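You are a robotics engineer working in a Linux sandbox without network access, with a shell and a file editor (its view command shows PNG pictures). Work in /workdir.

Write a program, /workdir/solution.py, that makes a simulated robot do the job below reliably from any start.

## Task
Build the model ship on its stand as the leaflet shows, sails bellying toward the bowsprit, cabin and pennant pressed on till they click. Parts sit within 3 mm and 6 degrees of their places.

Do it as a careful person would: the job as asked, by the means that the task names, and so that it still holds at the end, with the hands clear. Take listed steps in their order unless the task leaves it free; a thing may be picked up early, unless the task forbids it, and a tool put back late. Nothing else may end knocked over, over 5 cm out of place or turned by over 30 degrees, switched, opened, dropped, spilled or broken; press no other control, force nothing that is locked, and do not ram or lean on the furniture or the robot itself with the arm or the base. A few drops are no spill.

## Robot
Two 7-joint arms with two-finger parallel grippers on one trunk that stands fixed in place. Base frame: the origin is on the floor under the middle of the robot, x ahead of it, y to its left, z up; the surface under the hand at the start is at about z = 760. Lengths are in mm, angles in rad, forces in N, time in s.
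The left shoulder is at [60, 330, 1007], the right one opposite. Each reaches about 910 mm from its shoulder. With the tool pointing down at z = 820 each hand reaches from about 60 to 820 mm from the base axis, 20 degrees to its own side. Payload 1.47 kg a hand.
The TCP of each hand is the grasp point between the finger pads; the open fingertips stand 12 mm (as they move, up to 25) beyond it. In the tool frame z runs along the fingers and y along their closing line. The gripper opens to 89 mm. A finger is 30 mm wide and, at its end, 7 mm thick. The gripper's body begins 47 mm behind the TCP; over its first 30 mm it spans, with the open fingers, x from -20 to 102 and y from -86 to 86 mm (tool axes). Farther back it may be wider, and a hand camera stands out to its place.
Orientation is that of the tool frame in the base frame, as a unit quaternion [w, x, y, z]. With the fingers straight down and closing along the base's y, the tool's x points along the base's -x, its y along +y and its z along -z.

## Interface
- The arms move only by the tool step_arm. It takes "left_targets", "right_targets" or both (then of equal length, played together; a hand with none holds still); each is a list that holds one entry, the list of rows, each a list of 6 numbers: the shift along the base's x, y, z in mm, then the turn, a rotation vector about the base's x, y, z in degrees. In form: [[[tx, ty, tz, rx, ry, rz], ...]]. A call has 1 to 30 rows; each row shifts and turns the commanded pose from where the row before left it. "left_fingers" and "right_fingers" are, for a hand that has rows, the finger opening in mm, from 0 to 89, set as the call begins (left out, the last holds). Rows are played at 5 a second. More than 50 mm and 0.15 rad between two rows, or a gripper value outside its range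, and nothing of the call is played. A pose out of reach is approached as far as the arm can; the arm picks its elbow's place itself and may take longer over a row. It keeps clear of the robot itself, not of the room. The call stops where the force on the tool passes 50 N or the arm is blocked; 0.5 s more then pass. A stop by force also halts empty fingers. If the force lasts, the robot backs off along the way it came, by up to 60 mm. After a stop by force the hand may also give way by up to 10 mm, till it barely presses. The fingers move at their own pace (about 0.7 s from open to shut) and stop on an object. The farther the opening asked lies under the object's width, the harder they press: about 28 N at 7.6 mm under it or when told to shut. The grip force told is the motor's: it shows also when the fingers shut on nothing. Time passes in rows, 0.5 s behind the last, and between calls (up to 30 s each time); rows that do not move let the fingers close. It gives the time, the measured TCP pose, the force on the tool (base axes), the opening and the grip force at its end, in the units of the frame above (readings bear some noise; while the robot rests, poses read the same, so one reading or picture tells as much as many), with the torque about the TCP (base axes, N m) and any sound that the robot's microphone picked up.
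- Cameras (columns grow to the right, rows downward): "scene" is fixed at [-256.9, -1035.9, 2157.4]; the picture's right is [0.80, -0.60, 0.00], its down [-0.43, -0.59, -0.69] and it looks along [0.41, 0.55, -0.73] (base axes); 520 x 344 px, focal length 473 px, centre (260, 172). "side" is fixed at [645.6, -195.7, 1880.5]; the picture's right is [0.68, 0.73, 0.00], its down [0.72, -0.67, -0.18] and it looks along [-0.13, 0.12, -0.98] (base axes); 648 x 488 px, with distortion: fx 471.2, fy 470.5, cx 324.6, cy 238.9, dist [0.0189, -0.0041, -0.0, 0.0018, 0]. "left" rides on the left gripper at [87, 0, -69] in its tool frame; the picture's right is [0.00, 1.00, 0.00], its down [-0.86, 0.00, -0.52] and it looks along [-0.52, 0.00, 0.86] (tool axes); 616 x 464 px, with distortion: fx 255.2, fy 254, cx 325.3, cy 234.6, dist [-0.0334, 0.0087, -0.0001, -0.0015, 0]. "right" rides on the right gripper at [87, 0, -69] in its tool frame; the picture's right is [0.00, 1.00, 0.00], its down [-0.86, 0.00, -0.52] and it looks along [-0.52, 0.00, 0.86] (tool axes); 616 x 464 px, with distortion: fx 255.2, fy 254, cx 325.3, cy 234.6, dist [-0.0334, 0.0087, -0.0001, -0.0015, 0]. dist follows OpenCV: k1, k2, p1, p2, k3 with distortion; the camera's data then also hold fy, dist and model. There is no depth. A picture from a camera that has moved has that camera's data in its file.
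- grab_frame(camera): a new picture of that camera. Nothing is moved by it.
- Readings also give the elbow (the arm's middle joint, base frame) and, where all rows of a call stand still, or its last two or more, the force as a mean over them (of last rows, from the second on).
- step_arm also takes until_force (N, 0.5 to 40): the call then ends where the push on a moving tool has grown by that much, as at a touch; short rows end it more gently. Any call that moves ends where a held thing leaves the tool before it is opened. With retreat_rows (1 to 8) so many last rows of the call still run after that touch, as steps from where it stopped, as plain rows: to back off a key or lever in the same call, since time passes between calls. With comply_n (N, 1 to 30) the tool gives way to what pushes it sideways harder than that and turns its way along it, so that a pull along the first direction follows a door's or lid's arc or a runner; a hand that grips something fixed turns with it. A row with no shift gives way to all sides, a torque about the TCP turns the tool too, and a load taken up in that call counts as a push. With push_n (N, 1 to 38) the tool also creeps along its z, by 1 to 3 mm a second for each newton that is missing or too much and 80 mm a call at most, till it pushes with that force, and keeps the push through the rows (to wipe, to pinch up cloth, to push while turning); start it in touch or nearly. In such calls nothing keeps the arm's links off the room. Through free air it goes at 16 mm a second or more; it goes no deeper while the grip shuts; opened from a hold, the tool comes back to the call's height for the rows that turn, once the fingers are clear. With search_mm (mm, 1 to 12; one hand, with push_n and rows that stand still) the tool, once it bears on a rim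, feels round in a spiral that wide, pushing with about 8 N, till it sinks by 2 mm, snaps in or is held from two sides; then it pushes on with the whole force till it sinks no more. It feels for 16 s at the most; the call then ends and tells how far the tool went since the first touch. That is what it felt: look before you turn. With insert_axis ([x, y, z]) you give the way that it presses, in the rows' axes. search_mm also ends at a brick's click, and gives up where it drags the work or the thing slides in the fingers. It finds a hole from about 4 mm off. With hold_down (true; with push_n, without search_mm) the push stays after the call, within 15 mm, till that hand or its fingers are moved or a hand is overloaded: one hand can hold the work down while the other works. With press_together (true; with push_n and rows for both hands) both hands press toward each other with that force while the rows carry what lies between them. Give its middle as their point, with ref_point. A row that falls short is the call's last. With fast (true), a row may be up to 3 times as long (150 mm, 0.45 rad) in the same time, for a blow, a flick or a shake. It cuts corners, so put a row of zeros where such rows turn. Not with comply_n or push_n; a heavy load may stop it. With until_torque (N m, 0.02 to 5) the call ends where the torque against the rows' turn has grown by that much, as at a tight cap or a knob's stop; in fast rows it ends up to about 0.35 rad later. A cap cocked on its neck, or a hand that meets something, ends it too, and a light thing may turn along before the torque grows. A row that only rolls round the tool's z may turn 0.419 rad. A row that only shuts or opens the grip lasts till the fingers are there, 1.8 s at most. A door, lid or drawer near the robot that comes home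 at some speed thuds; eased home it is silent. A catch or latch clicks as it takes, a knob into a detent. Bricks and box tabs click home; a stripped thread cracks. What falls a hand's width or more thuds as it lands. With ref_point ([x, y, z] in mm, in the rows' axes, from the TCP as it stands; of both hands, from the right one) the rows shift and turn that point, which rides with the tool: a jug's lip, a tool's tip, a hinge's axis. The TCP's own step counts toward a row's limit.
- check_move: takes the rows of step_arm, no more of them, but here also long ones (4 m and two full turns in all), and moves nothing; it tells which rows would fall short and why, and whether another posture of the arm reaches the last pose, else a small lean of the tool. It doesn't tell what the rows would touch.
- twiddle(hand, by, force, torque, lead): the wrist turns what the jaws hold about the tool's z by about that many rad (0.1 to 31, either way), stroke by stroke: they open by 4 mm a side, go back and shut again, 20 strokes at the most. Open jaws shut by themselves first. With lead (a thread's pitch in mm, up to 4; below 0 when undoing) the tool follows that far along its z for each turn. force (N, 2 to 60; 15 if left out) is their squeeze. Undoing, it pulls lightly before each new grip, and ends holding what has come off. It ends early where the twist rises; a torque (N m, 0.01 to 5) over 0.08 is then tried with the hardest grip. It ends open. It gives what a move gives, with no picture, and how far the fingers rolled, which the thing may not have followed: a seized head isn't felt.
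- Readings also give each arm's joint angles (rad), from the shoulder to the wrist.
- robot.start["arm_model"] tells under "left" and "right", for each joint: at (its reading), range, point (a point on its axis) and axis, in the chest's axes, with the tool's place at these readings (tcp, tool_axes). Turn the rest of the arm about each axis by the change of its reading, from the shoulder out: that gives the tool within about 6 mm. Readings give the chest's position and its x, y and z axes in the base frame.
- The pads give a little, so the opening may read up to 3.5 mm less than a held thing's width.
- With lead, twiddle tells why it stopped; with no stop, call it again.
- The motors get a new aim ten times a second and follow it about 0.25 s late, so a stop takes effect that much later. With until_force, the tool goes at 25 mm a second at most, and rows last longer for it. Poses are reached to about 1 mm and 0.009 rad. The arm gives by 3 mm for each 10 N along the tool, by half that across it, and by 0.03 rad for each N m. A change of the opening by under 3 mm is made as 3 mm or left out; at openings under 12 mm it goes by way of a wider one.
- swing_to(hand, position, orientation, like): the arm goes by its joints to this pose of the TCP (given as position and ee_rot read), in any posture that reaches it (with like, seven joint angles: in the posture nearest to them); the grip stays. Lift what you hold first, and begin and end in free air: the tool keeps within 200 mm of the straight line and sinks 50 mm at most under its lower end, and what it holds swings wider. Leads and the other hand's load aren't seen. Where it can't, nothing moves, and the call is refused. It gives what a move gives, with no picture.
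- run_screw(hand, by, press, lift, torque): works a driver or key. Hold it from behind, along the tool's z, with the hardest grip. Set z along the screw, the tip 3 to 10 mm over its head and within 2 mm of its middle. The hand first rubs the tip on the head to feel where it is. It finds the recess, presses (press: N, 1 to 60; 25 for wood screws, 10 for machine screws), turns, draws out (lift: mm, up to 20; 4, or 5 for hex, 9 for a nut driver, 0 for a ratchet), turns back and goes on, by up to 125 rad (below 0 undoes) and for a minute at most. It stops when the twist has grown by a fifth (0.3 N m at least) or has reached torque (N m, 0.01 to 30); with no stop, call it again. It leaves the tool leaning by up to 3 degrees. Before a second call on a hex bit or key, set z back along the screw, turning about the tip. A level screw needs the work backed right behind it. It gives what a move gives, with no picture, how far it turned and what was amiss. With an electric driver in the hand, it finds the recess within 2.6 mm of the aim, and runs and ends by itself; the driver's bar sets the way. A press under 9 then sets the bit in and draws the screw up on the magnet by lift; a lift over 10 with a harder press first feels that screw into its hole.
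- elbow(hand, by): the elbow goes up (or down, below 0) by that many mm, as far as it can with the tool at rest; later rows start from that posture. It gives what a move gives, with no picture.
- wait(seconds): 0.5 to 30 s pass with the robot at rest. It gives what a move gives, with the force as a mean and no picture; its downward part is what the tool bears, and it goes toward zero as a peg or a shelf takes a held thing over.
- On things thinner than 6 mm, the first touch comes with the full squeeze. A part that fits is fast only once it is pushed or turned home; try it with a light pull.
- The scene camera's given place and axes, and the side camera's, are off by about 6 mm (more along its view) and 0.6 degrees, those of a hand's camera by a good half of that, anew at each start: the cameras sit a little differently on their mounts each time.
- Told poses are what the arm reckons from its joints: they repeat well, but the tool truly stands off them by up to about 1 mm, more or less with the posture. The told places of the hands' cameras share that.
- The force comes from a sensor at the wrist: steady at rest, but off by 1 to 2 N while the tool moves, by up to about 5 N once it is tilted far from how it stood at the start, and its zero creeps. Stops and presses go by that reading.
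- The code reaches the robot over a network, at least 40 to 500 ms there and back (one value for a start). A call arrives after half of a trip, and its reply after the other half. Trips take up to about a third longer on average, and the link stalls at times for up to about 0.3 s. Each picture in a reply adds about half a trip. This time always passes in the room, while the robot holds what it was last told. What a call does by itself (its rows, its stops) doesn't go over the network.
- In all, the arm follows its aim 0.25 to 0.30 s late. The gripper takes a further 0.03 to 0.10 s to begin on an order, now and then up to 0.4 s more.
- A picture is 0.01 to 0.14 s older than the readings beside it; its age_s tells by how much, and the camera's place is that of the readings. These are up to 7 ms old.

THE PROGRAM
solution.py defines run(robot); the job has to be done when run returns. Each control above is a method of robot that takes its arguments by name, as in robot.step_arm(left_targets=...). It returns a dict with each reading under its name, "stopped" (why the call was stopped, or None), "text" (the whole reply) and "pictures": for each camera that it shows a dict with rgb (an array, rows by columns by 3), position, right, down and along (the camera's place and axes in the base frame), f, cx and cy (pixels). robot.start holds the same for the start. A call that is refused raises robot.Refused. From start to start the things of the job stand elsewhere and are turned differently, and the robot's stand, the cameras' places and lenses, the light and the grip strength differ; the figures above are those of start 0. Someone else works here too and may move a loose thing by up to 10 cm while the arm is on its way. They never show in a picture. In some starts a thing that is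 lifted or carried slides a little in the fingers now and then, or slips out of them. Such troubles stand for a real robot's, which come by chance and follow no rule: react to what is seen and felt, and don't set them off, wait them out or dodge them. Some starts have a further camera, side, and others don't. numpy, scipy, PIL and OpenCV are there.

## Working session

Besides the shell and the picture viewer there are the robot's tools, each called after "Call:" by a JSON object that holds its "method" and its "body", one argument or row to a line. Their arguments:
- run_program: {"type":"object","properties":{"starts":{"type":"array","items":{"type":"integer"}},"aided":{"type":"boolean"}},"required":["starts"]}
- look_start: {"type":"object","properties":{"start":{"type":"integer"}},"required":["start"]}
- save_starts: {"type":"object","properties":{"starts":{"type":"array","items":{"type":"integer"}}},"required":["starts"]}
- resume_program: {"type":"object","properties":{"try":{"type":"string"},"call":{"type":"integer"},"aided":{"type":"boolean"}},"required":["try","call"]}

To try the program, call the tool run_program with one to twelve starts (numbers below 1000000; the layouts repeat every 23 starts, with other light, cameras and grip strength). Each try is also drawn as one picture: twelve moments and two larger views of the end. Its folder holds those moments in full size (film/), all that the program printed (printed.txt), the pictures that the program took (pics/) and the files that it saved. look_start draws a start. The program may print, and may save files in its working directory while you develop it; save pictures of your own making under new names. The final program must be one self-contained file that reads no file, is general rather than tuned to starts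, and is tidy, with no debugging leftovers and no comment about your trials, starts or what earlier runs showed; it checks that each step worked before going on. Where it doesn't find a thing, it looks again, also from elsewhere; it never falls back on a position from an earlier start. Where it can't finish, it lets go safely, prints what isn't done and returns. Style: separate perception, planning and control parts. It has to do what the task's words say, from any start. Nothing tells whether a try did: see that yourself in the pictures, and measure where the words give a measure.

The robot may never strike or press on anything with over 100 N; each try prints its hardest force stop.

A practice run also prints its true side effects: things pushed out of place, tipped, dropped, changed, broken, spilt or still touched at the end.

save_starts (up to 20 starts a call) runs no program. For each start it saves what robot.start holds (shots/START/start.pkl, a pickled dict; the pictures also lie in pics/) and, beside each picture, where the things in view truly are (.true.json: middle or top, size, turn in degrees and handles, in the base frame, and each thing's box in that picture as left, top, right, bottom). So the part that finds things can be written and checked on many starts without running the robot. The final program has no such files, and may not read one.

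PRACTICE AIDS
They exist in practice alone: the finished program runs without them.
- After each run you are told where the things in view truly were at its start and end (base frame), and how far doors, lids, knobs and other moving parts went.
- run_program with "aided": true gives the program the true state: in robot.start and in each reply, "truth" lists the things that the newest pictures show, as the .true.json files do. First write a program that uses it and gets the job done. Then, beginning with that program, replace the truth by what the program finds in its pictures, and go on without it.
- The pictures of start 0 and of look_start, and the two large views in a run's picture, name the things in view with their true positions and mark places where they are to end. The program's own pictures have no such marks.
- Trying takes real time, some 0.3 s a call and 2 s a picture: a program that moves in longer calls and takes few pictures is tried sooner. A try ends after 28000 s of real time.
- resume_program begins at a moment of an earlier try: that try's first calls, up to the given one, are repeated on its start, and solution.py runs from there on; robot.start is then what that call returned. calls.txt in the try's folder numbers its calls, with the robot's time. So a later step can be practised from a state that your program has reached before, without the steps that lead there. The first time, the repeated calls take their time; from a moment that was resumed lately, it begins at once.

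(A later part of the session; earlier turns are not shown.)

```bash
cd /workdir && cat src/d_planning.py
```

```text
# ======================================================================================
# Planning
# ======================================================================================

DOWN = turn(Y, 180)
SIDES = {"left": 1, "right": -1}
OTHER = {"left": "right", "right": "left"}
LEVERS = np.array([700, 700, 500, 500, 300, 400, 120])
BACK_OFF = 65.0
LIFT = 45.0
HOVER = 28.0
FREE_AIR = 24.0


class Setback(Exception):
    """Something did not go as planned."""


class Arm:
    """An arm's kinematics, for many postures at once."""

    def __init__(self, start, hand):
        model = start["arm_model"][hand]
        chest = pose_of(np.transpose(start["chest axes"]), start["chest position"])
        self.zero = np.array(model["at"])
        self.low, self.high = np.transpose(model["range"]) + [[0.12], [-0.12]]
        self.low[3], self.high[3] = 0.55, 2.6
        self.points = carry(chest, model["point"])
        self.axes = unit(np.array(model["axis"]) @ chest[:3, :3].T)
        self.tool = chest @ pose_of(np.transpose(model["tool_axes"]), model["tcp"])

    def forward(self, joints):
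        """The tool's poses, and the points and directions of the joints' axes."""
        angles = np.atleast_2d(joints) - self.zero
        link = np.tile(np.eye(4), (len(angles), 1, 1))
        points, axes = np.empty((2, len(angles), 7, 3))
        for index, (point, axis) in enumerate(zip(self.points, self.axes)):
            points[:, index], axes[:, index] = link[:, :3, :3] @ point + link[:, :3, 3], link[:, :3, :3] @ axis
            cross, angle = np.cross(np.eye(3), axis), angles[:, index, None, None]
            link[:, :3, :3] = link[:, :3, :3] @ (np.eye(3) + np.sin(angle) * cross + (1 - np.cos(angle)) * cross @ cross)
            link[:, :3, 3] = points[:, index] - link[:, :3, :3] @ point
        return link @ self.tool, points, axes

    def tool_at(self, joints):
        return self.forward(joints)[0][0]

    def strain(self, joints):
        """How awkward postures are, and how that changes with each joint."""
        weights = np.array([0.15, 0.05, 0.5, 0, 0.05, 0, 0])
        over = np.maximum(joints - self.high + 0.45, 0) + np.minimum(joints - self.low - 0.45, 0)
        return (weights * joints ** 2 + 8 * over ** 2).sum(-1), weights * joints + 8 * over

    def solve(self, tools, joints, rounds=26, ease=0.2):
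        """Postures near the given ones that put the tool at these poses, and whether they do."""
        tools, joints = np.reshape(tools, (-1, 4, 4)), np.array(joints, float, ndmin=2)
        for left in range(rounds, -1, -1):
            reached, points, axes = self.forward(joints)
            spin = Rotation.from_matrix(tools[:, :3, :3] @ reached[:, :3, :3].transpose(0, 2, 1)).as_rotvec()
            error = np.c_[(tools - reached)[:, :3, 3] / 300, spin]
            if not left:
                return joints, np.abs(error).max(1) < 0.003
            effect = np.concatenate([np.cross(axes, reached[:, None, :3, 3] - points) / 300, axes], 2)
            relief = -self.strain(joints)[1] * (ease if left > 6 else 0)
            system = effect.transpose(0, 2, 1) @ effect + np.eye(6) * (0.003 if left > 6 else 1e-4)
            missing = error - np.einsum("nj,njk->nk", relief, effect)
            step = relief + (effect @ np.linalg.solve(system, missing[..., None]))[..., 0]
            joints = joints + step * np.minimum(1, 0.5 / (np.abs(step).max(1, keepdims=True) + 1e-9))
            if ease and left > 12:
                joints[:, 6] = (joints[:, 6] + np.pi) % (2 * np.pi) - np.pi
                joints[:, :6] = joints[:, :6].clip(self.low[:6], self.high[:6])
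            else:
                joints = joints.clip(self.low, self.high)

    def postures(self, tools):
        """For each pose of the tool the easiest posture and its strain, which is endless out of reach."""
        tools = np.reshape(tools, (-1, 4, 4))
        wrists = carry(shift(*-self.points[0]), tools[:, :3, 3] - 200 * tools[:, :3, 2])
        seeds = np.tile([0, 0.3, 0, 1.5, 0, 1.2, 0], (3, len(tools), 1))
        seeds[..., 0] = np.arctan2(wrists[:, 1], wrists[:, 0]) * np.sign(self.axes[0, 2])
        seeds[..., 4] = np.array([0, -1.2, 1.2])[:, None]
        seeds, tools = seeds.reshape(-1, 7), np.tile(tools, (3, 1, 1))
        tool_axes = self.forward(seeds)[0][:, :3, :2]
        roll = np.einsum("nij,ni->jn", tool_axes, tools[:, :3, 0])
        seeds[:, 6] = np.arctan2(roll[1], roll[0]) * np.sign(self.axes[6] @ self.tool[:3, 2])
        joints, reached = self.solve(tools, seeds)
        strains = np.where(reached, self.strain(joints)[0], np.inf).reshape(3, -1)
        return joints.reshape(3, -1, 7)[strains.argmin(0), np.arange(strains.shape[1])], strains.min(0)

    def follows(self, joints, tool):
        """Whether the arm gets from a posture to a nearby pose of the tool without a large change."""
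        end, reached = self.solve(tool, joints, rounds=8, ease=0)
        return reached[0] and np.abs(end - joints).max() < 1.0

    def bones(self, joints):
        """The ends of the rods that stand for the arm's links."""
        return self.forward(joints)[1][0, [1, 2, 3, 4, 6]]


def gap(one, other, limit):
    """How far apart two bodies in the room are, as far as that is under the limit."""
    relative = inverse(one.pose) @ other.pose
    if np.linalg.norm(carry(relative, other.shape.centre) - one.shape.centre) > one.shape.radius + other.shape.radius + limit:
        return limit
    limit = one.shape.nearest(carry(relative, other.shape.wire), limit)
    return limit if limit <= 0 else other.shape.nearest(carry(inverse(relative), one.shape.wire), limit)


def clearance(bodies, obstacles, limit):
    for body, other in itertools.product(bodies, obstacles):
        limit = gap(body, other, limit)
        if limit <= 0:
            break
    return limit


def backed(tool, distance):
    return tool @ shift(z=-distance)


def raised(pose, height):
    return shift(z=height) @ pose


@dataclass(eq=False)
class Grasp:
    """The tool's pose in a part's frame. A firm grasp suits putting the part on."""
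    pose: np.ndarray
    width: float
    opening: float
    cost: float
    firm: bool

    def approach(self, part_pose, distances=(0, 20, 40, BACK_OFF)):
        """The open gripper on its way to the part."""
        return [Body(gripper(self.opening), backed(part_pose @ self.pose, distance)) for distance in distances]


def pinches(point, closing, way, width, depth, pitches, cost=0.0, firm=False, spare=14.0):
    """Grasps that close along a line through a point, coming from a way turned about that line.

    The fingertips pass the point by depth. Pitched grasps are also tried with the pads' leading corner.
    """
    for pitch, side in itertools.product(pitches, (1, -1)):
        along = carry(turn(closing, pitch), way)
        axes = np.c_[np.cross(side * closing, along), side * closing, along]
        place = point + along * (depth - fingertip(width))
        corner = axes[:, 0] * np.sign(axes[:, 0] @ way)
        for offset in (0, 8) if pitch % 180 else (0,):
            yield Grasp(pose_of(axes, place - offset * corner), width, min(width + spare, OPEN),
                        cost + 0.06 * offset + 0.8 * min(abs(pitch) / 45, 1.5) ** 2, firm and abs(pitch) <= 45)


FEW_PITCHES = (0, -15, 15, -30, 30)
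SOME_PITCHES = FEW_PITCHES + (-45, 45)
ALL_PITCHES = SOME_PITCHES + (-60, 60, -90, 90, -120, 120, -150, 150, 180)


def spun(step):
    return [carry(turn(Z, angle), X) for angle in range(0, 180, step)]


def all_grasps(name):
    if name == "stand":
        yield from pinches((0, 0, 10), Y, -Z, 84, 6, FEW_PITCHES, firm=True)
    elif name == "hull":
        for x in (-10, -70, 50):
            aside = abs(x + 10) / 30
            yield from pinches((x, 0, 37), Y, -Z, 52, 10, ALL_PITCHES, aside, x == -10, spare=20)
            yield from pinches((x + 30, 0, 22), Z, Y, 44.5, 8, ALL_PITCHES, 2 + aside, spare=24)
    elif name == "cabin":
        for closing, width in ((Y, 44.7), (X, 47.1)):
            yield from pinches((0, 0, 21), closing, -Z, width, 10, ALL_PITCHES, firm=True, spare=18)
            yield from pinches((0, 0, 4), closing, Z, width - 3, 4, SOME_PITCHES, 2, spare=18)
        for way in (X, Y, -X, -Y):
            yield from pinches(13 * (Z - way), Z, way, 25.9, 4, SOME_PITCHES, 2)
    elif name == "bowsprit":
        yield from pinches((1, 0, 10), Y, -Z, 17.7, 6.5, ALL_PITCHES, firm=True)
        yield from pinches((-4, 0, 8), Z, Y, 16.5, 4, ALL_PITCHES, 2)
        for closing in (Y, unit(np.array([-0.38, 0, 0.92]))):
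            yield from pinches((42, 0, 22.3), closing, unit(np.array([-0.92, 0, -0.38])), 4.4, 4, ALL_PITCHES, 3)
    elif name == "pennant":
        for closing in spun(30):
            yield from pinches((0, 0, 7.5), closing, -Z, 14.8, 5.5, ALL_PITCHES, firm=True, spare=12)
            yield from pinches((0, 0, 3), closing, Z, 14.8, 4, SOME_PITCHES, 1, spare=12)
        yield from pinches((0, 0, 30), Y, -Z, 3.2, 7, ALL_PITCHES, 1.5, spare=12)
        yield from pinches((0, 0, 21), X, -Z, 3.2, 3, (-90, 90, -120, 120), 2.5, spare=10)
    else:
        front = carry(turn(Z, BRACE), X)
        for closing in spun(30):
            yield from pinches((0, 0, MAST_HEIGHTS[name] - 9), closing, -Z, 16, 7.5, ALL_PITCHES[:11], firm=True, spare=12)
        for (yard, _, foot), roll in itertools.product(SAILS[name][:2], (0, -25, 25, -50, 50, -90, 90)):
            way = carry(turn(Z, roll), front)
            yield from pinches((0, 0, yard - 21), np.cross(Z, way), way, 7.2, 5, SOME_PITCHES, abs(roll) / 40)
        for way in [sign * way for way in spun(45) for sign in (1, -1)]:
            yield from pinches((0, 0, -11), np.cross(Z, way), way, 10.1, 5, (0, -30, 30), 3) if way.max() + way.min() in (1, -1) else ()
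            yield from pinches((0, 0, 1.4), np.cross(Z, way), way, 24.1, 6, (0, -30, 30), 2.5)


@lru_cache(maxsize=None)
def grasps_of(name):
    """The grasps in which the gripper meets the part with its pads alone."""
    part = Body(SHAPES[name], np.eye(4))
    return [grasp for grasp in all_grasps(name) if clearance(grasp.approach(part.pose, (0, 25)), [part], 2) > 0.8]


def pokes(point):
    """Poses of the shut gripper in which its lowest corner is just over a point."""
    tips = gripper(0).corners
    for spin, pitch, roll in itertools.product(range(0, 360, 45), (0, 15, 30, 45), (0, -20, 20)):
        attitude = turn(Z, spin) @ turn(Y, pitch) @ turn(X, roll) @ DOWN
        for tool in (attitude, attitude @ turn(Z, 180)) if pitch else (attitude,):
            corners = carry(tool, tips)
            touching = corners[corners[:, 2] < corners[:, 2].min() + 0.5].mean(0)
            yield Grasp(shift(*point + 2 * Z - touching) @ tool, 0, 0, pitch / 45 + abs(roll) / 20, False)


@dataclass
class Option:
    """A way for a hand to have a part that is at a given pose."""
    hand: str
    grasp: Grasp
    joints: np.ndarray
    cost: float


@dataclass
class Meeting:
    """A handover: the giver's tool pose and posture, and how the other hand takes the part."""
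    tool: np.ndarray
    joints: np.ndarray
    taking: Option


class Planner:
    """Chooses grasps, places and paths from what the scene holds and where the arms are."""

    def __init__(self, start, scene, rig):
        self.arms = {hand: Arm(start, hand) for hand in HANDS}
        self.scene, self.rig = scene, rig
        self.failed = []

    # ---- clearances

    def obstacles(self, *but):
        return self.scene.fixtures + self.scene.resting(*but)

    def hand_bodies(self, hand, tool):
        """A hand as it is now, with its load, at a pose of the tool."""
        load = self.scene.parts.get(self.scene.load(hand))
        return [Body(gripper(self.rig.opening(hand)), tool)] + ([Body(load.shape, tool @ load.pose)] if load else [])

    def links(self, hand, joints):
        bones = self.arms[hand].bones(joints)
        return Body(obstacle(*[rod(start, end, 55) for start, end in zip(bones, bones[1:])]), np.eye(4))

    def surroundings(self, hand):
        """All that a hand must keep clear of: the room, and the other arm with its load."""
        other = OTHER[hand]
        return self.obstacles() + self.hand_bodies(other, self.rig.tool(other)) + [self.links(other, self.rig.joints(other))]

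    def arm_clearance(self, hand, joints, obstacles, limit):
        bones = self.arms[hand].bones(joints)
        spots = np.linspace(bones[:-1], bones[1:], 7).reshape(-1, 3)
        return min(body.shape.nearest(carry(inverse(body.pose), spots), limit + 55) for body in obstacles) - 55

    def room_at(self, hand, joints, obstacles, limit):
        """How much room a hand, its load and its arm have in a posture."""
        bodies = self.hand_bodies(hand, self.arms[hand].tool_at(joints))
        return clearance(bodies, obstacles, self.arm_clearance(hand, joints, obstacles, limit))

    def can_slide(self, hand, tool, margin):
        """Whether a hand can go straight to a nearby pose, with a margin or no less room than it has."""
        start, obstacles = self.rig.tool(hand), self.surroundings(hand)
        rooms = [clearance(self.hand_bodies(hand, blend(start, tool, share)), obstacles, margin)
                 for share in np.linspace(0, 1, 6)]
        return min(rooms) >= min(margin, rooms[0] - 0.5) and self.arms[hand].follows(self.rig.joints(hand), tool)

    # ---- paths

    def way_out(self, hand, joints):
        """A posture in free air from which the tool can go straight to where it is in this posture."""
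        arm, obstacles = self.arms[hand], self.surroundings(hand)
        tool, room = arm.tool_at(joints), self.room_at(hand, joints, obstacles, FREE_AIR)
        if room >= FREE_AIR:
            return joints
        ways = [Z, -tool[:3, 2]] + [unit(carry(turn(Z, angle), X) + rise * Z) for rise in (1, 0.1) for angle in range(0, 360, 30)]
        best = (room, joints)
        for way in ways:
            posture, least = joints, room
            for distance in range(10, 140, 10):
                (posture,), (reached,) = arm.solve(shift(*way * distance) @ tool, posture, rounds=3, ease=0)
                ahead = self.room_at(hand, posture, obstacles, FREE_AIR)
                least = min(least, ahead)
                if not reached or least < min(room - 1, 10):
                    break
                merit = ahead + (least - room) - distance / 50 + 10 * (ahead >= FREE_AIR)
                best = max(best, (merit, posture), key=lambda pair: pair[0])
                if ahead >= FREE_AIR:
                    break
        return best[1]

    def path(self, hand, goal):
        """Postures to pass on the way to a posture, such that the joints can go straight between them."""
        arm, start, obstacles = self.arms[hand], self.rig.joints(hand), self.surroundings(hand)
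        ends = [(end, self.room_at(hand, end, obstacles, 20)) for end in (start, goal)]
        if ends[1][1] <= 0:
            raise Setback("there is no room for the hand where it should go")

        def free(one, other):
            length, along = np.abs(other - one) @ LEVERS + 1, 0.0
            while along < length:
                joints = one + (other - one) * along / length
                needed = min([20] + [room - 2 + 0.06 * np.abs(joints - end) @ LEVERS for end, room in ends])
                room = self.room_at(hand, joints, obstacles, 70)
                if room < needed:
                    return False
                along += max(room, 12)
            return True

        if free(start, goal):
            return [goal]
        random = np.random.default_rng(len(self.failed))
        for spread in (1, 2, 3):
            seeds = start + (goal - start) * random.choice([0, 0, 0.25, 0.5, 0.75, 1, 1], (60 * spread, 1))
            tools = arm.forward(seeds)[0]
            tools[:, :3, 3] += (random.uniform((-50, -40, 0), (30, 40, 90), (len(seeds), 3)) * spread
                                - tools[:, :3, 2] * random.uniform(0, 60, (len(seeds), 1)))
            vias, reached = arm.solve(tools, seeds, rounds=12, ease=0)
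            nodes = [start, goal] + [via for via in vias[reached] if self.room_at(hand, via, obstacles, 25) >= 25]
            route = self.route(np.array(nodes), free)
            if route:
                return route
        raise Setback("there is no free path")

    @staticmethod
    def route(nodes, free):
        """The shortest chain of free edges from the first node to the second."""
        lengths = np.linalg.norm((nodes[:, None] - nodes) * LEVERS, axis=2) + 60
        checked = set()
        for _ in range(150):
            distance, before = shortest_path(lengths, indices=0, return_predecessors=True)
            if np.isinf(distance[1]):
                break
            chain = [1]
            while chain[0]:
                chain.insert(0, before[chain[0]])
            for edge in zip(chain, chain[1:]):
                if edge not in checked and not free(*nodes[list(edge)]):
                    lengths[edge] = lengths[edge[::-1]] = np.inf
                    break
                checked.add(edge)
            else:
                return list(nodes[chain[1:]])
        return None

    def posture(self, hand, tool):
        joints, strain = self.arms[hand].postures(tool)
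        if np.isinf(strain[0]):
            raise Setback("that is out of reach")
        return joints[0]

    def parking(self, hand):
        """A posture out of the other arm's way."""
        tools = [shift(x, SIDES[hand] * y, z) @ turn(Z, yaw) @ DOWN for yaw in (0, 180, 90, -90)
                 for x, y, z in ((400, 480, 1060), (400, 560, 1120))]
        joints, strains = self.arms[hand].postures(tools)
        costs = strains + 0.3 * np.abs(joints - self.rig.joints(hand)).sum(1)
        return joints[min(range(len(tools)), key=lambda i: (self.room_at(hand, joints[i], self.obstacles(), 30) < 30, costs[i]))]

    def vantage(self, hand, point, distance, taken=(), slopes=(45, 60, 75)):
        """A posture from which a free hand's camera sees a point, from another side than the taken views."""
        seat, obstacles = self.rig.cameras[hand].seat, self.surroundings(hand)
        tilt = np.degrees(np.arcsin(seat[2, 2]))
        tools = np.array([shift(*point) @ turn(Z, yaw) @ turn(Y, slope - tilt - 8) @ DOWN @ pose_of(place=-carry(seat, way))
                          for yaw in range(-180, 180, 30) for slope in slopes
                          for way in [carry(turn(X, 8), distance * Z)]])
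        joints, costs = self.arms[hand].postures(tools)
        eyes = tools[:, :3] @ seat[:, 3]
        costs += 0.1 * np.abs(joints - self.rig.joints(hand)).sum(1)
        for view in taken:
            costs += 8 * np.maximum(unit(eyes - point) @ unit(view.eye()[:3, 3] - point) - 0.7, 0) / 0.3
        for index in np.argsort(costs)[:np.isfinite(costs).sum()]:
            if self.room_at(hand, joints[index], obstacles, 25) >= 25:
                return joints[index]
        return None

    # ---- grasps

    def options(self, pose, grasps, obstacles, height, hands=HANDS):
        """The ways to have a part at a pose, and to take it from there or set it there from a height."""
        grasps = [grasp for grasp in grasps if (pose @ grasp.pose)[2, 2] < -0.3]
        grasps = [grasp for grasp in grasps if clearance(grasp.approach(pose, (0,)), obstacles[:1], 2) > 1]
        if not grasps:
            return []
        tools = np.array([pose @ grasp.pose for grasp in grasps])
        rooms, found = {}, []
        for hand in hands:
            arm = self.arms[hand]
            joints, strains = arm.postures(tools)
            for other_tools in (backed(tools, BACK_OFF), raised(tools, height)):
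                others, reached = arm.solve(other_tools, joints, rounds=8, ease=0)
                strains = np.where(reached, np.maximum(strains, arm.strain(others)[0]), np.inf)
            for index in np.flatnonzero(strains < 4):
                grasp, tool = grasps[index], tools[index]
                if index not in rooms:
                    bodies = grasp.approach(pose) + [Body(gripper(grasp.width), raised(tool, up)) for up in (height / 3, height * 2 / 3, height)]
                    rooms[index] = clearance(bodies, obstacles, 10)
                if rooms[index] > 1 and self.arm_clearance(hand, joints[index], obstacles, 15) >= 15:
                    tried = sum(gap_between(tool, other)[0] < 15 and gap_between(tool, other)[1] < 25 for other in self.failed)
                    cost = grasp.cost + strains[index] + 2 * (1 + tool[2, 2]) + 0.15 * (10 - rooms[index]) + 4 * tried
                    found.append(Option(hand, grasp, joints[index], cost))
        return sorted(found, key=lambda option: option.cost)

    def mountings(self, name, goal, grasps=None, hands=HANDS):
        grasps = [grasp for grasp in grasps_of(name) if grasp.firm] if grasps is None else grasps
        return self.options(goal, grasps, self.obstacles(name), DEPTHS[name] + HOVER, hands)

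    def pickings(self, name):
        return self.options(self.scene.parts[name].pose, grasps_of(name), self.obstacles(name), LIFT)

    def pokings(self, hand, name, point):
        """The ways for a hand to press on a point of a part, well clear of the other arm."""
        pose, obstacles = self.scene.parts[name].pose, self.surroundings(hand)
        options = self.options(pose, pokes(np.array(point)), obstacles, 30, [hand])
        return sorted(options, key=lambda option: option.cost - 0.1 * clearance(option.grasp.approach(pose), obstacles[-3:], 30))

    def direct(self, name, goals, pickings):
        """The best picking with which the same hand can bring the part to one of the goals, and that goal."""
        pairs = [(picking.cost + mounting.cost, picking, goal) for goal in goals for mounting in self.mountings(name, goal)
                 for picking in pickings if picking.grasp is mounting.grasp and picking.hand == mounting.hand]
        return min(pairs, key=lambda pair: pair[0], default=(np.inf, None, None))

    def handover(self, name, goal, holdings):
        """The best of the holdings from which the other hand can take the part to its goal, and their meeting."""
        mountings = self.mountings(name, goal)
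        pairs = sorted(((holding, mounting) for holding in holdings for mounting in mountings if holding.hand != mounting.hand),
                       key=lambda pair: pair[0].cost + pair[1].cost)
        tries = 0
        for holding, mounting in pairs[:3000]:
            if holding.grasp.pose[:3, 2] @ mounting.grasp.pose[:3, 2] > 0.6:
                continue
            giver, taker = holding.grasp.approach(np.eye(4)), mounting.grasp.approach(np.eye(4))
            if clearance(giver[:1], taker, 4) < 4 or clearance(giver[1:], taker[:1], 4) < 4:
                continue
            meeting, tries = self.meeting(name, holding, mounting), tries + 1
            if meeting or tries > 8:
                return holding.cost + mounting.cost + 3, holding, meeting
        return np.inf, None, None

    def meeting(self, name, giving, taking):
        """Where two hands can both have a part, low over the table."""
        ways = [option.grasp.pose[:3, 2] for option in (giving, taking)]
        toward = unit(ways[0] - ways[1]) * -SIDES[giving.hand]
        up = unit(-ways[0] - ways[1] + 0.01 * giving.grasp.pose[:3, 0])
        up = unit(up - (up @ toward) * toward)
        level = pose_of(np.array([np.cross(toward, up), toward, up])) @ shift(*-SHAPES[name].centre)
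        random, front = np.random.default_rng(0), self.scene.front()
        middle = np.mean([board.pose[1, 3] for board in self.scene.boards])
        poses = np.array([shift(*random.uniform((front + 70, middle - 330, 850), (self.scene.back - 60, middle + 330, 990)))
                          @ turn(Z, random.normal() * 25) @ turn(Y, random.uniform(-50, 10)) @ turn(X, random.normal() * 15) @ level
                          for _ in range(400)])
        (giver_joints, giver_strains), (taker_joints, taker_strains) = (
            self.arms[option.hand].postures(poses @ option.grasp.pose) for option in (giving, taking))
        middles = poses[:, :3] @ np.r_[SHAPES[name].centre, 1]
        over_ship = np.linalg.norm((middles - self.scene.parts["stand"].pose[:3, 3])[:, :2] / (150, 260), axis=1) < 1
        costs = giver_strains + taker_strains + (middles[:, 2] - TABLE) / 80 + 3 * over_ship
        obstacles = self.obstacles(name)
        for index in np.argsort(costs)[:min(80, np.isfinite(costs).sum())]:
            pose = poses[index]
            hands = [option.grasp.approach(pose, (0, 1.3 * BACK_OFF)) for option in (giving, taking)]
            if (clearance(hands[0] + hands[1] + [Body(SHAPES[name], pose)], obstacles, 30) >= 30
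                    and self.arm_clearance(giving.hand, giver_joints[index], obstacles + hands[1], 30) >= 30
                    and self.arm_clearance(taking.hand, taker_joints[index],
                                           obstacles + hands[0] + [self.links(giving.hand, giver_joints[index])], 30) >= 30
                    and self.arms[giving.hand].follows(giver_joints[index], hands[0][1].pose)
                    and self.arms[taking.hand].follows(taker_joints[index], hands[1][1].pose)):
                return Meeting(pose @ giving.grasp.pose, giver_joints[index], replace(taking, joints=taker_joints[index]))
        return None

    # ---- places

    def berths(self):
        """Poses for the stand between the boards, the best first: both arms reach the ship, and parts lie clear of it."""
        ys = [board.pose[1, 3] for board in self.scene.boards]
        poses = np.array([shift(x, y, TABLE) @ turn(Z, -90) for x in self.scene.front() + np.arange(40, 180, 20)
                          for y in np.mean(ys) + np.arange(-60, 61, 10)])
        poses = poses[[clearance([Body(SHAPES["stand"], pose)], self.scene.fixtures[1:], 8) >= 8 for pose in poses]]
        tops = [raised(poses, 310) @ turn(Z, yaw) @ turn(X, pitch) @ DOWN for yaw, pitch in ((0, 15), (180, -15))]
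        strains = [np.minimum(*(self.arms[hand].postures(top)[1] for top in tops)).clip(0, 4) for hand in HANDS]
        room = np.array([clearance([Body(SHIP_ROOM, pose)], self.scene.resting("stand"), 50) for pose in poses])
        costs = strains[0] + 0.5 * strains[1] + 0.04 * (50 - room) + 20 * (room < 5)
        return list(poses[np.argsort(costs)])

    def spots(self, name, attitude, count=12):
        """Poses at which a part can be laid aside in this attitude, turned about the vertical."""
        shape, random, found = SHAPES[name], np.random.default_rng(len(self.failed)), []
        obstacles = self.scene.fixtures[1:] + self.scene.resting(name) + [Body(SHIP_ROOM, self.scene.berth)]
        low, high = (self.scene.front() + 30, self.scene.boards[1].pose[1, 3] - 150), (self.scene.back - 40, self.scene.boards[0].pose[1, 3] + 150)
        for _ in range(3000):
            pose = turn(Z, random.uniform(-180, 180)) @ pose_of(attitude[:3, :3]) @ shift(*-shape.centre)
            pose = shift(*random.uniform(low, high)) @ pose
            points = carry(pose, shape.corners)
            feet = points[points[:, 2] < points[:, 2].min() + 8]
            for board in self.scene.boards:
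                if (np.abs(carry(inverse(board.pose), feet)[:, :2]) < board.shape.half_size[:2] - 8).all():
                    body = Body(shape, raised(pose, BOARD - points[:, 2].min()))
                    room = clearance([body], [other for other in obstacles if other is not board], 30)
                    found += [(-room, len(found), body.pose)] if room > 3 else []
            if len(found) > 8 * count:
                break
        return [pose for _, _, pose in sorted(found)[:count]]


SHIP_ROOM = obstacle(box(100, 42, (0, 20)), box((-125, 150), 45, (30, 300)))
```

```bash
cd /workdir && cat src/a_geometry.py src/b_shapes.py
```

```text
"""Builds the model ship on its stand with two arms and their hand cameras.

Parts of this file: geometry, the shapes of the things, perception, planning, control, the job.
Lengths are in mm, forces in N. A pose is a 4x4 matrix.
"""
import itertools
from dataclasses import dataclass, field, replace
from functools import cached_property, lru_cache

import cv2
import numpy as np
from scipy.sparse.csgraph import shortest_path
from scipy.spatial import ConvexHull
from scipy.spatial.transform import Rotation

# ======================================================================================
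# Geometry
# ======================================================================================

X, Y, Z = np.eye(3)
HANDS = ("left", "right")


def pose_of(axes=None, place=(0, 0, 0)):
    pose = np.eye(4)
    if axes is not None:
        pose[:3, :3] = axes
    pose[:3, 3] = place
    return pose


def shift(x=0.0, y=0.0, z=0.0):
    return pose_of(place=(x, y, z))


def turn(axis, degrees):
    return pose_of(Rotation.from_rotvec(np.asarray(axis) * np.radians(degrees)).as_matrix())


def inverse(pose):
    return pose_of(pose[:3, :3].T, -pose[:3, :3].T @ pose[:3, 3])


def carry(pose, points):
    return np.asarray(points) @ pose[:3, :3].T + pose[:3, 3]


def motion(step, pivot=(0, 0, 0)):
    """The pose that turns by step[3:] (rad) about the pivot and shifts by step[:3]."""
    axes = Rotation.from_rotvec(step[3:]).as_matrix()
    return pose_of(axes, step[:3] + pivot - axes @ pivot)


def step_between(start, end):
    """Shift of the origin and rotation vector (rad) that lead from one pose to another."""
    spin = Rotation.from_matrix(end[:3, :3] @ start[:3, :3].T).as_rotvec()
    return np.r_[end[:3, 3] - start[:3, 3], spin]


def gap_between(start, end):
    """Distance and angle (degrees) between two poses."""
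    step = step_between(start, end)
    return np.linalg.norm(step[:3]), np.degrees(np.linalg.norm(step[3:]))


def blend(start, end, share):
    return motion(step_between(start, end) * share, start[:3, 3]) @ start


def heading(pose):
    return np.degrees(np.arctan2(pose[1, 0], pose[0, 0]))


def lean(pose):
    return np.degrees(np.arccos(np.clip(pose[2, 2], -1, 1)))


def unit(vectors):
    return vectors / np.maximum(np.linalg.norm(vectors, axis=-1, keepdims=True), 1e-9)


def box(*spans):
    """Corner points of a box; each span is its limits, or half its size about zero."""
    return np.array(list(itertools.product(*[(-s, s) if np.isscalar(s) else s for s in spans])), float)


def lathe(profile, at=(0, 0, 0), sides=20):
    """Corner points of a turned body; the profile lists (height, radius)."""
    angles = np.arange(sides) * 2 * np.pi / sides
    grow = 2 / (1 + np.cos(np.pi / sides))
    return at + np.array([(grow * r * np.cos(a), grow * r * np.sin(a), z)
                          for z, r in profile for a in angles])


def rod(start, end, start_radius, end_radius=None):
    along = np.subtract(end, start)
    axes = Rotation.align_vectors([along], [Z])[0].as_matrix()
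    profile = [(0, start_radius), (np.linalg.norm(along), end_radius or start_radius)]
    return lathe(profile, sides=10) @ axes.T + start


@dataclass
class Piece:
    """A convex piece of one colour; exact tells from 0 to 1 how far its outline can be relied on."""
    name: str
    colour: str
    points: np.ndarray
    exact: float = 1.0


class Shape:
    """A rigid thing made of convex pieces."""

    def __init__(self, pieces):
        self.pieces = pieces
        planes, self.first_plane, ends, sides, owner = [], [], [], [], []
        for index, piece in enumerate(pieces):
            hull = ConvexHull(piece.points)
            _, kept, face = np.unique(hull.equations.round(4), axis=0,
                                      return_index=True, return_inverse=True)
            face = face.ravel() + len(planes)
            self.first_plane.append(len(planes))
            planes.extend(hull.equations[kept])
            for one, corners in enumerate(hull.simplices):
                for corner, other in enumerate(hull.neighbors[one]):
                    if one < other and face[one] != face[other]:
                        ends.append(piece.points[np.delete(corners, corner)])
                        sides.append((face[one], face[other]))
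                        owner.append(index)
        self.planes = np.array(planes, np.float32)
        self.edge_ends, self.edge_sides, self.edge_piece = map(np.array, (ends, sides, owner))
        self.exact = np.array([piece.exact for piece in pieces])
        self.corners = np.vstack([piece.points for piece in pieces])
        self.centre = (self.corners.min(0) + self.corners.max(0)) / 2
        self.half_size = self.corners.max(0) - self.centre
        self.radius = np.linalg.norm(self.corners - self.centre, axis=1).max()
        low, high = (np.array([end(piece.points, 0) for piece in pieces], np.float32) for end in (np.min, np.max))
        self.piece_centres, self.piece_halves = (low + high) / 2, (high - low) / 2

    def cast(self, origin, rays):
        """For rays from one origin: how far each goes till it hits, and which piece it hits."""
        reach = np.full(len(rays), np.inf)
        piece = np.zeros(len(rays), int)
        near = np.linalg.norm(np.cross(unit(rays), self.centre - origin), axis=1) < self.radius
        if near.any():
            slope = rays[near].astype(np.float32) @ self.planes[:, :3].T
            slope[np.abs(slope) < 1e-9] = 1e-9
            cross = -(self.planes @ np.r_[origin, 1]).astype(np.float32) / slope
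            enter = np.maximum.reduceat(np.where(slope < 0, cross, -np.inf), self.first_plane, axis=1)
            leave = np.minimum.reduceat(np.where(slope > 0, cross, np.inf), self.first_plane, axis=1)
            enter[(enter > leave) | (enter <= 0)] = np.inf
            reach[near], piece[near] = enter.min(1), enter.argmin(1)
        return reach, piece

    def distance(self, points):
        """How far points are from the thing at least; below zero inside it."""
        height = np.asarray(points, np.float32) @ self.planes[:, :3].T + self.planes[:, 3]
        return np.maximum.reduceat(height, self.first_plane, axis=1).min(1)

    @cached_property
    def wire(self):
        """Points along all edges."""
        spacing = max(2.0, self.radius / 45)
        points = np.vstack([np.linspace(start, end, int(np.linalg.norm(end - start) / spacing) + 2)
                            for start, end in self.edge_ends])
        thinned = np.unique((points / spacing).round(), axis=0, return_index=True)[1]
        return np.vstack([points[thinned], self.corners[ConvexHull(self.corners).vertices]])

    def nearest(self, points, limit):
        """How near the points come to the thing, as far as that is under the limit."""
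        points = points[(np.abs(points - self.centre) < self.half_size + limit).all(1)].astype(np.float32)
        outside = np.maximum(np.abs(points[:, None] - self.piece_centres) - self.piece_halves, 0)
        boxed = np.sqrt((outside ** 2).sum(-1))
        near = (boxed < limit).any(1)
        if not near.any():
            return limit
        height = np.maximum.reduceat(points[near] @ self.planes[:, :3].T + self.planes[:, 3], self.first_plane, axis=1)
        return min(np.where(height > 0, np.maximum(height, boxed[near]), height).min(), limit)

    def outline(self, eye, spacing):
        """Points on the pieces' silhouettes as seen from the eye, a given angle apart.

        Gives the points, the outward normals of the planes through the eye that touch the
        pieces there, and the pieces.
        """
        facing = self.planes @ np.r_[eye, 1] > 0
        chosen = (facing[self.edge_sides[:, 0]] != facing[self.edge_sides[:, 1]]) & (self.exact[self.edge_piece] > 0)
        start, end = self.edge_ends[chosen].transpose(1, 0, 2)
        normal = np.cross(unit(start - eye), unit(end - eye))
        total = np.r_[0, np.cumsum(np.linalg.norm(normal, axis=1) + 1e-12)]
        at = np.arange(spacing / 2, total[-1], spacing)
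        edge = np.searchsorted(total, at) - 1
        share = (at - total[edge]) / np.diff(total)[edge]
        outward = self.planes[self.edge_sides[chosen], :3].sum(1)
        normal = unit(normal) * np.sign((normal * outward).sum(1))[:, None]
        points = start[edge] + share[:, None] * (end - start)[edge]
        return points, normal[edge], self.edge_piece[chosen][edge]

    def skin(self, spacing):
        """Points all over the outer surface, with their normals and pieces."""
        random = np.random.default_rng(0)
        points, normals, owner = [], [], []
        for index, piece in enumerate(self.pieces):
            hull = ConvexHull(piece.points)
            corners = piece.points[hull.simplices]
            area = np.linalg.norm(np.cross(corners[:, 1] - corners[:, 0], corners[:, 2] - corners[:, 0]), axis=1)
            count = int(np.ceil(hull.area / spacing ** 2))
            face = random.choice(len(area), count, p=area / area.sum())
            points.append(np.einsum("nc,ncd->nd", random.dirichlet(np.ones(3), count), corners[face]))
            normals.append(hull.equations[face, :3])
            owner.append(np.full(count, index))
        points, normals, owner = map(np.concatenate, (points, normals, owner))
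        outer = self.distance(points + 0.3 * normals) > 0
        return points[outer], normals[outer], owner[outer]


# ======================================================================================
# The shapes of the things
# ======================================================================================

OPEN = 89.0
TABLE = 760.0
BOARD = TABLE + 9
KEEL = 35.04
DECK = 44.46
BRACE = -25.18
STUDS = {"cabin": -94.27, "bowsprit": 91.75}
MAST_HOLES = {"tall mast": 1.71, "middle mast": 50.69, "short mast": -47.24}
MAST_HEIGHTS = {"tall mast": 183.10, "middle mast": 148.02, "short mast": 113.13}
# Each sail: the height and half length of its yard, and the height of its foot.
SAILS = {"tall mast": [(73.77, 43.82, 37.98), (115.44, 35.80, 79.65), (157.05, 27.81, 121.33)],
         "middle mast": [(77.12, 40.74, 37.99), (122.06, 32.70, 82.99)],
         "short mast": [(87.13, 37.78, 38.15)]}
# Half the hull's beam at the deck, from stern to bow.
DECK_LINE = np.array([(-125, 18.65), (-100, 22.38), (-70, 25.11), (-40, 26.24), (0, 26.51), (30, 26.31),
                      (50, 25.19), (70, 22.43), (90, 17.31), (110, 8.72), (125, 0.51)])


def post(half, base, tip, chamfer):
    """A square post with a chamfered tip."""
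    shoulder = tip - np.sign(tip - base) * chamfer
    return np.vstack([box(half, half, (base, shoulder)), box(half - chamfer, half - chamfer, (tip,))])


def sheet(corners, half):
    return np.vstack([np.add(corners, half * Y), np.add(corners, -half * Y)])


def stand_shape():
    slab = 18.57
    pieces = [Piece("slab", "white", box(99.51, 41.97, (0, slab))),
              Piece("plate", "brass", box(40, (-42.9, -42), (3, 15)), 0)]
    for x, radius in ((-45.15, 2.82), (40.03, 4.31)):
        foot, waist, flange, top = 10.58, (26.35, 5.49), 10.39, 48.23
        for name, profile in (("foot", [(slab, foot), (22.28, foot), waist]),
                              ("flange", [waist, (34.68, flange), (KEEL, flange)]),
                              ("pin", [(KEEL, radius), (top - 2, radius), (top, radius - 1.5)])):
            pieces.append(Piece(name, "brass", lathe(profile, (x, 0, 0))))
    return Shape(pieces)


def hull_ring(z, inset=0.0):
    """The hull's outline at a height."""
    length = np.interp(z, (0, 11, 26, 45), (0.81, 0.89, 0.96, 1))
    beam = np.interp(z, (0, 11, 26, 34, 45), (0.4, 0.72, 0.94, 0.99, 1))
    x, y = (DECK_LINE * (length, beam)).T
    x, y = np.clip(x, x[0] + inset, x[-1] - 2 * inset), np.maximum(y - inset * np.hypot(1, np.gradient(y, x)), 0)
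    return np.c_[np.r_[x, x], np.r_[y, -y], np.full(2 * len(x), z)]


def hull_shape():
    bands = (("red", 0, 11), ("brown", 11, 26), ("white", 26, 34), ("brown", 34, DECK))
    pieces = [Piece("side", colour, np.vstack([hull_ring(low), hull_ring(high)]), 0) for colour, low, high in bands]
    deck = hull_ring(DECK, 0.85)
    pieces.append(Piece("deck", "oak", np.vstack([deck - 0.1 * Z, deck + 0.02 * Z])))
    hole = 5.26
    pieces += [Piece("hole", "black", box(hole, hole, 0.05) + (x, 0, DECK)) for x in MAST_HOLES.values()]
    pieces += [Piece("stud", "navy", post(6.02, 0, 8.16, 1.80) + (STUDS["cabin"], 0, DECK)),
               Piece("stud", "red", post(4.03, 0, 9.50, 1.40) + (STUDS["bowsprit"], 0, DECK))]
    return Shape(pieces)


def cabin_shape():
    eaves, wall, pitch = 21.76, 20.86, 12.97
    pieces = [Piece("walls", "navy", box(21.74, wall, (0, eaves))),
              Piece("roof", "oak", box(23.57, 22.34, (eaves, 25.87))),
              Piece("socket", "black", box(6, 6, 0.05), 0)]
    window = box(4.36, wall + 0.2, (7.99, 17.39))
    return Shape(pieces + [Piece("window", "yellow", window + place * pitch * X) for place in (-1, 0, 1)])


def bowsprit_shape():
    spar_end, head, stay_end = (59.60, 0, 29.59), (7.83, 0, 59.43), (58.94, 0, 30.60)
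    return Shape([Piece("block", "red", box((-11, 16.56), 8.84, (0, 16.48))),
                  Piece("spar", "brown", rod((12, 0, 9.93), spar_end, 3.02, 1.69)),
                  Piece("staff", "brown", rod((7.72, 0, 16), head, 0.62)),
                  Piece("stay", "brown", rod(stay_end, head, 0.70)),
                  Piece("jib", "cream", sheet([(58, 0, 31), (15, 0, 58), (18, 0, 18)], 0.4), 0)])


def pennant_shape():
    cap, staff, neck = 7.42, 1.69, 18.13
    return Shape([Piece("cap", "yellow", lathe([(0, cap), (13.23, cap), (neck, staff)])),
                  Piece("staff", "yellow", lathe([(neck - 1, staff), (39.34, staff)], sides=10)),
                  Piece("flag", "red", sheet([(1, 0, 25.42), (1, 0, 39.03), (30.11, 0, 32.63)], 0.17))])


def sail_pieces(top, half, foot):
    """A sail under its yard as flat patches: three across, and three down with the stripe between."""
    drops = (0, 0.38, 0.63, 1)
    pieces = []
    for band, column in itertools.product(range(3), range(3)):
        across, drop = box(np.linspace(-1, 1, 4)[column:column + 2], drops[band:band + 2]).T
        belly = 6.50 + 12.92 * (1 - 0.61 * across ** 2) * np.sin(2.47 * drop)
        width = across * (half - 4.32 + 6.48 * drop)
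        height = top - 1.54 + drop * (foot + 4.08 * (1 - across ** 2) - top)
        patch = np.c_[belly, width, height]
        pieces.append(Piece("sail", "red" if band == 1 else "cream", np.vstack([patch, patch + 0.3 * X]), 0.3))
    return pieces


def mast_shape(name):
    top, knob, collar = MAST_HEIGHTS[name], 8.00, 12.05
    knob_profile = [(top - 22.12, 3.90), (top - 17.95, knob), (top - 1, knob), (top, knob - 0.8)]
    pieces = [Piece("peg", "oak", post(5.05, 0, -16.85, 2.15)),
              Piece("collar", "brown", lathe([(0, collar), (2.82, collar), (5.34, 5)])),
              Piece("shaft", "brown", lathe([(5, 3.82), (top - 21, 3.16)])),
              Piece("knob", "white" if name == "tall mast" else "oak", lathe(knob_profile))]
    if name == "tall mast":
        pin, tip = 2.85, top + 9.89
        pieces.append(Piece("pin", "brass", lathe([(top, pin), (tip - 1.5, pin), (tip, pin - 1)], sides=12)))
    rigging = []
    for height, half, foot in SAILS[name]:
        yard = rod(-half * Y, half * Y, 1.59) + (5.71, 0, height)
        rigging += [Piece("yard", "brown", yard)] + sail_pieces(height, half, foot)
    for piece in rigging:
        piece.points = carry(turn(Z, BRACE), piece.points)
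    return Shape(pieces + rigging)


def board_shape():
    return Shape([Piece("board", "wood", box(154.39, 118.64, (0, BOARD - TABLE)))])


def fingertip(opening):
    """How far the fingertips stand beyond the TCP."""
    return np.sqrt(52 ** 2 - ((opening - 21) / 2) ** 2) - 27.3


@lru_cache(maxsize=None)
def gripper_shape(opening):
    tip, half = fingertip(opening), opening / 2
    pieces = [Piece("body", "white", np.vstack([box((-22, 28), 51, (-47,)), box(37, 51, (-80, -150))]), 0),
              Piece("plug", "black", box((-55, -30), 17, (-112, -78)), 0),
              Piece("camera", "black", np.vstack([box((73, 106), 15, (-95, -66)), box((37,), 15, (-125, -105))]), 0),
              Piece("wrist", "white", lathe([(-285, 40), (-150, 40)], sides=8), 0)]
    pad = np.vstack([box(15, (half + 1.5, half + 8.00), (tip - 39, tip - 1.06)), box(13.90, (half,), (tip - 38, tip - 1.44))])
    back = box(6.69, (half + 6, half + 15.15), (tip - 45, tip - 9.61))
    knuckle = box(10, (half + 4, half + 20), (tip - 56, tip - 40))
    link = np.vstack([box(8, (half + 4, half + 20), (tip - 45,)), box(8, (10, 52 + 0.37 * opening), (-65, -42))])
    for side in (-1, 1):
        pieces += [Piece(name, "black", points * (1, side, 1), float(name in ("pad", "back")))
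                   for name, points in (("pad", pad), ("back", back), ("knuckle", knuckle), ("link", link))]
    return Shape(pieces)


SHAPES = {"stand": stand_shape(), "hull": hull_shape(), "cabin": cabin_shape(), "bowsprit": bowsprit_shape(),
          "pennant": pennant_shape(), "board": board_shape(), **{name: mast_shape(name) for name in MAST_HOLES}}


# The parts in the leaflet's order: what each one goes onto, its pose there, and how deep it engages.
ORDER = ("stand", "hull", "cabin", "bowsprit", "tall mast", "short mast", "middle mast", "pennant")
BASES = {**dict.fromkeys(ORDER[2:], "hull"), "hull": "stand", "pennant": "tall mast"}
SEATS = {"hull": shift(z=KEEL), "pennant": shift(z=MAST_HEIGHTS["tall mast"]),
         **{name: shift(x, 0, DECK) for name, x in {**STUDS, **MAST_HOLES}.items()}}
DEPTHS = {"stand": 0.0, "hull": 13.2, "cabin": 8.2, "bowsprit": 9.5, "pennant": 9.9, **dict.fromkeys(MAST_HOLES, 16.9)}
CLICKING = ("cabin", "pennant")


def place_on_stand(name):
    return place_on_stand(BASES[name]) @ SEATS[name] if name in BASES else np.eye(4)
```

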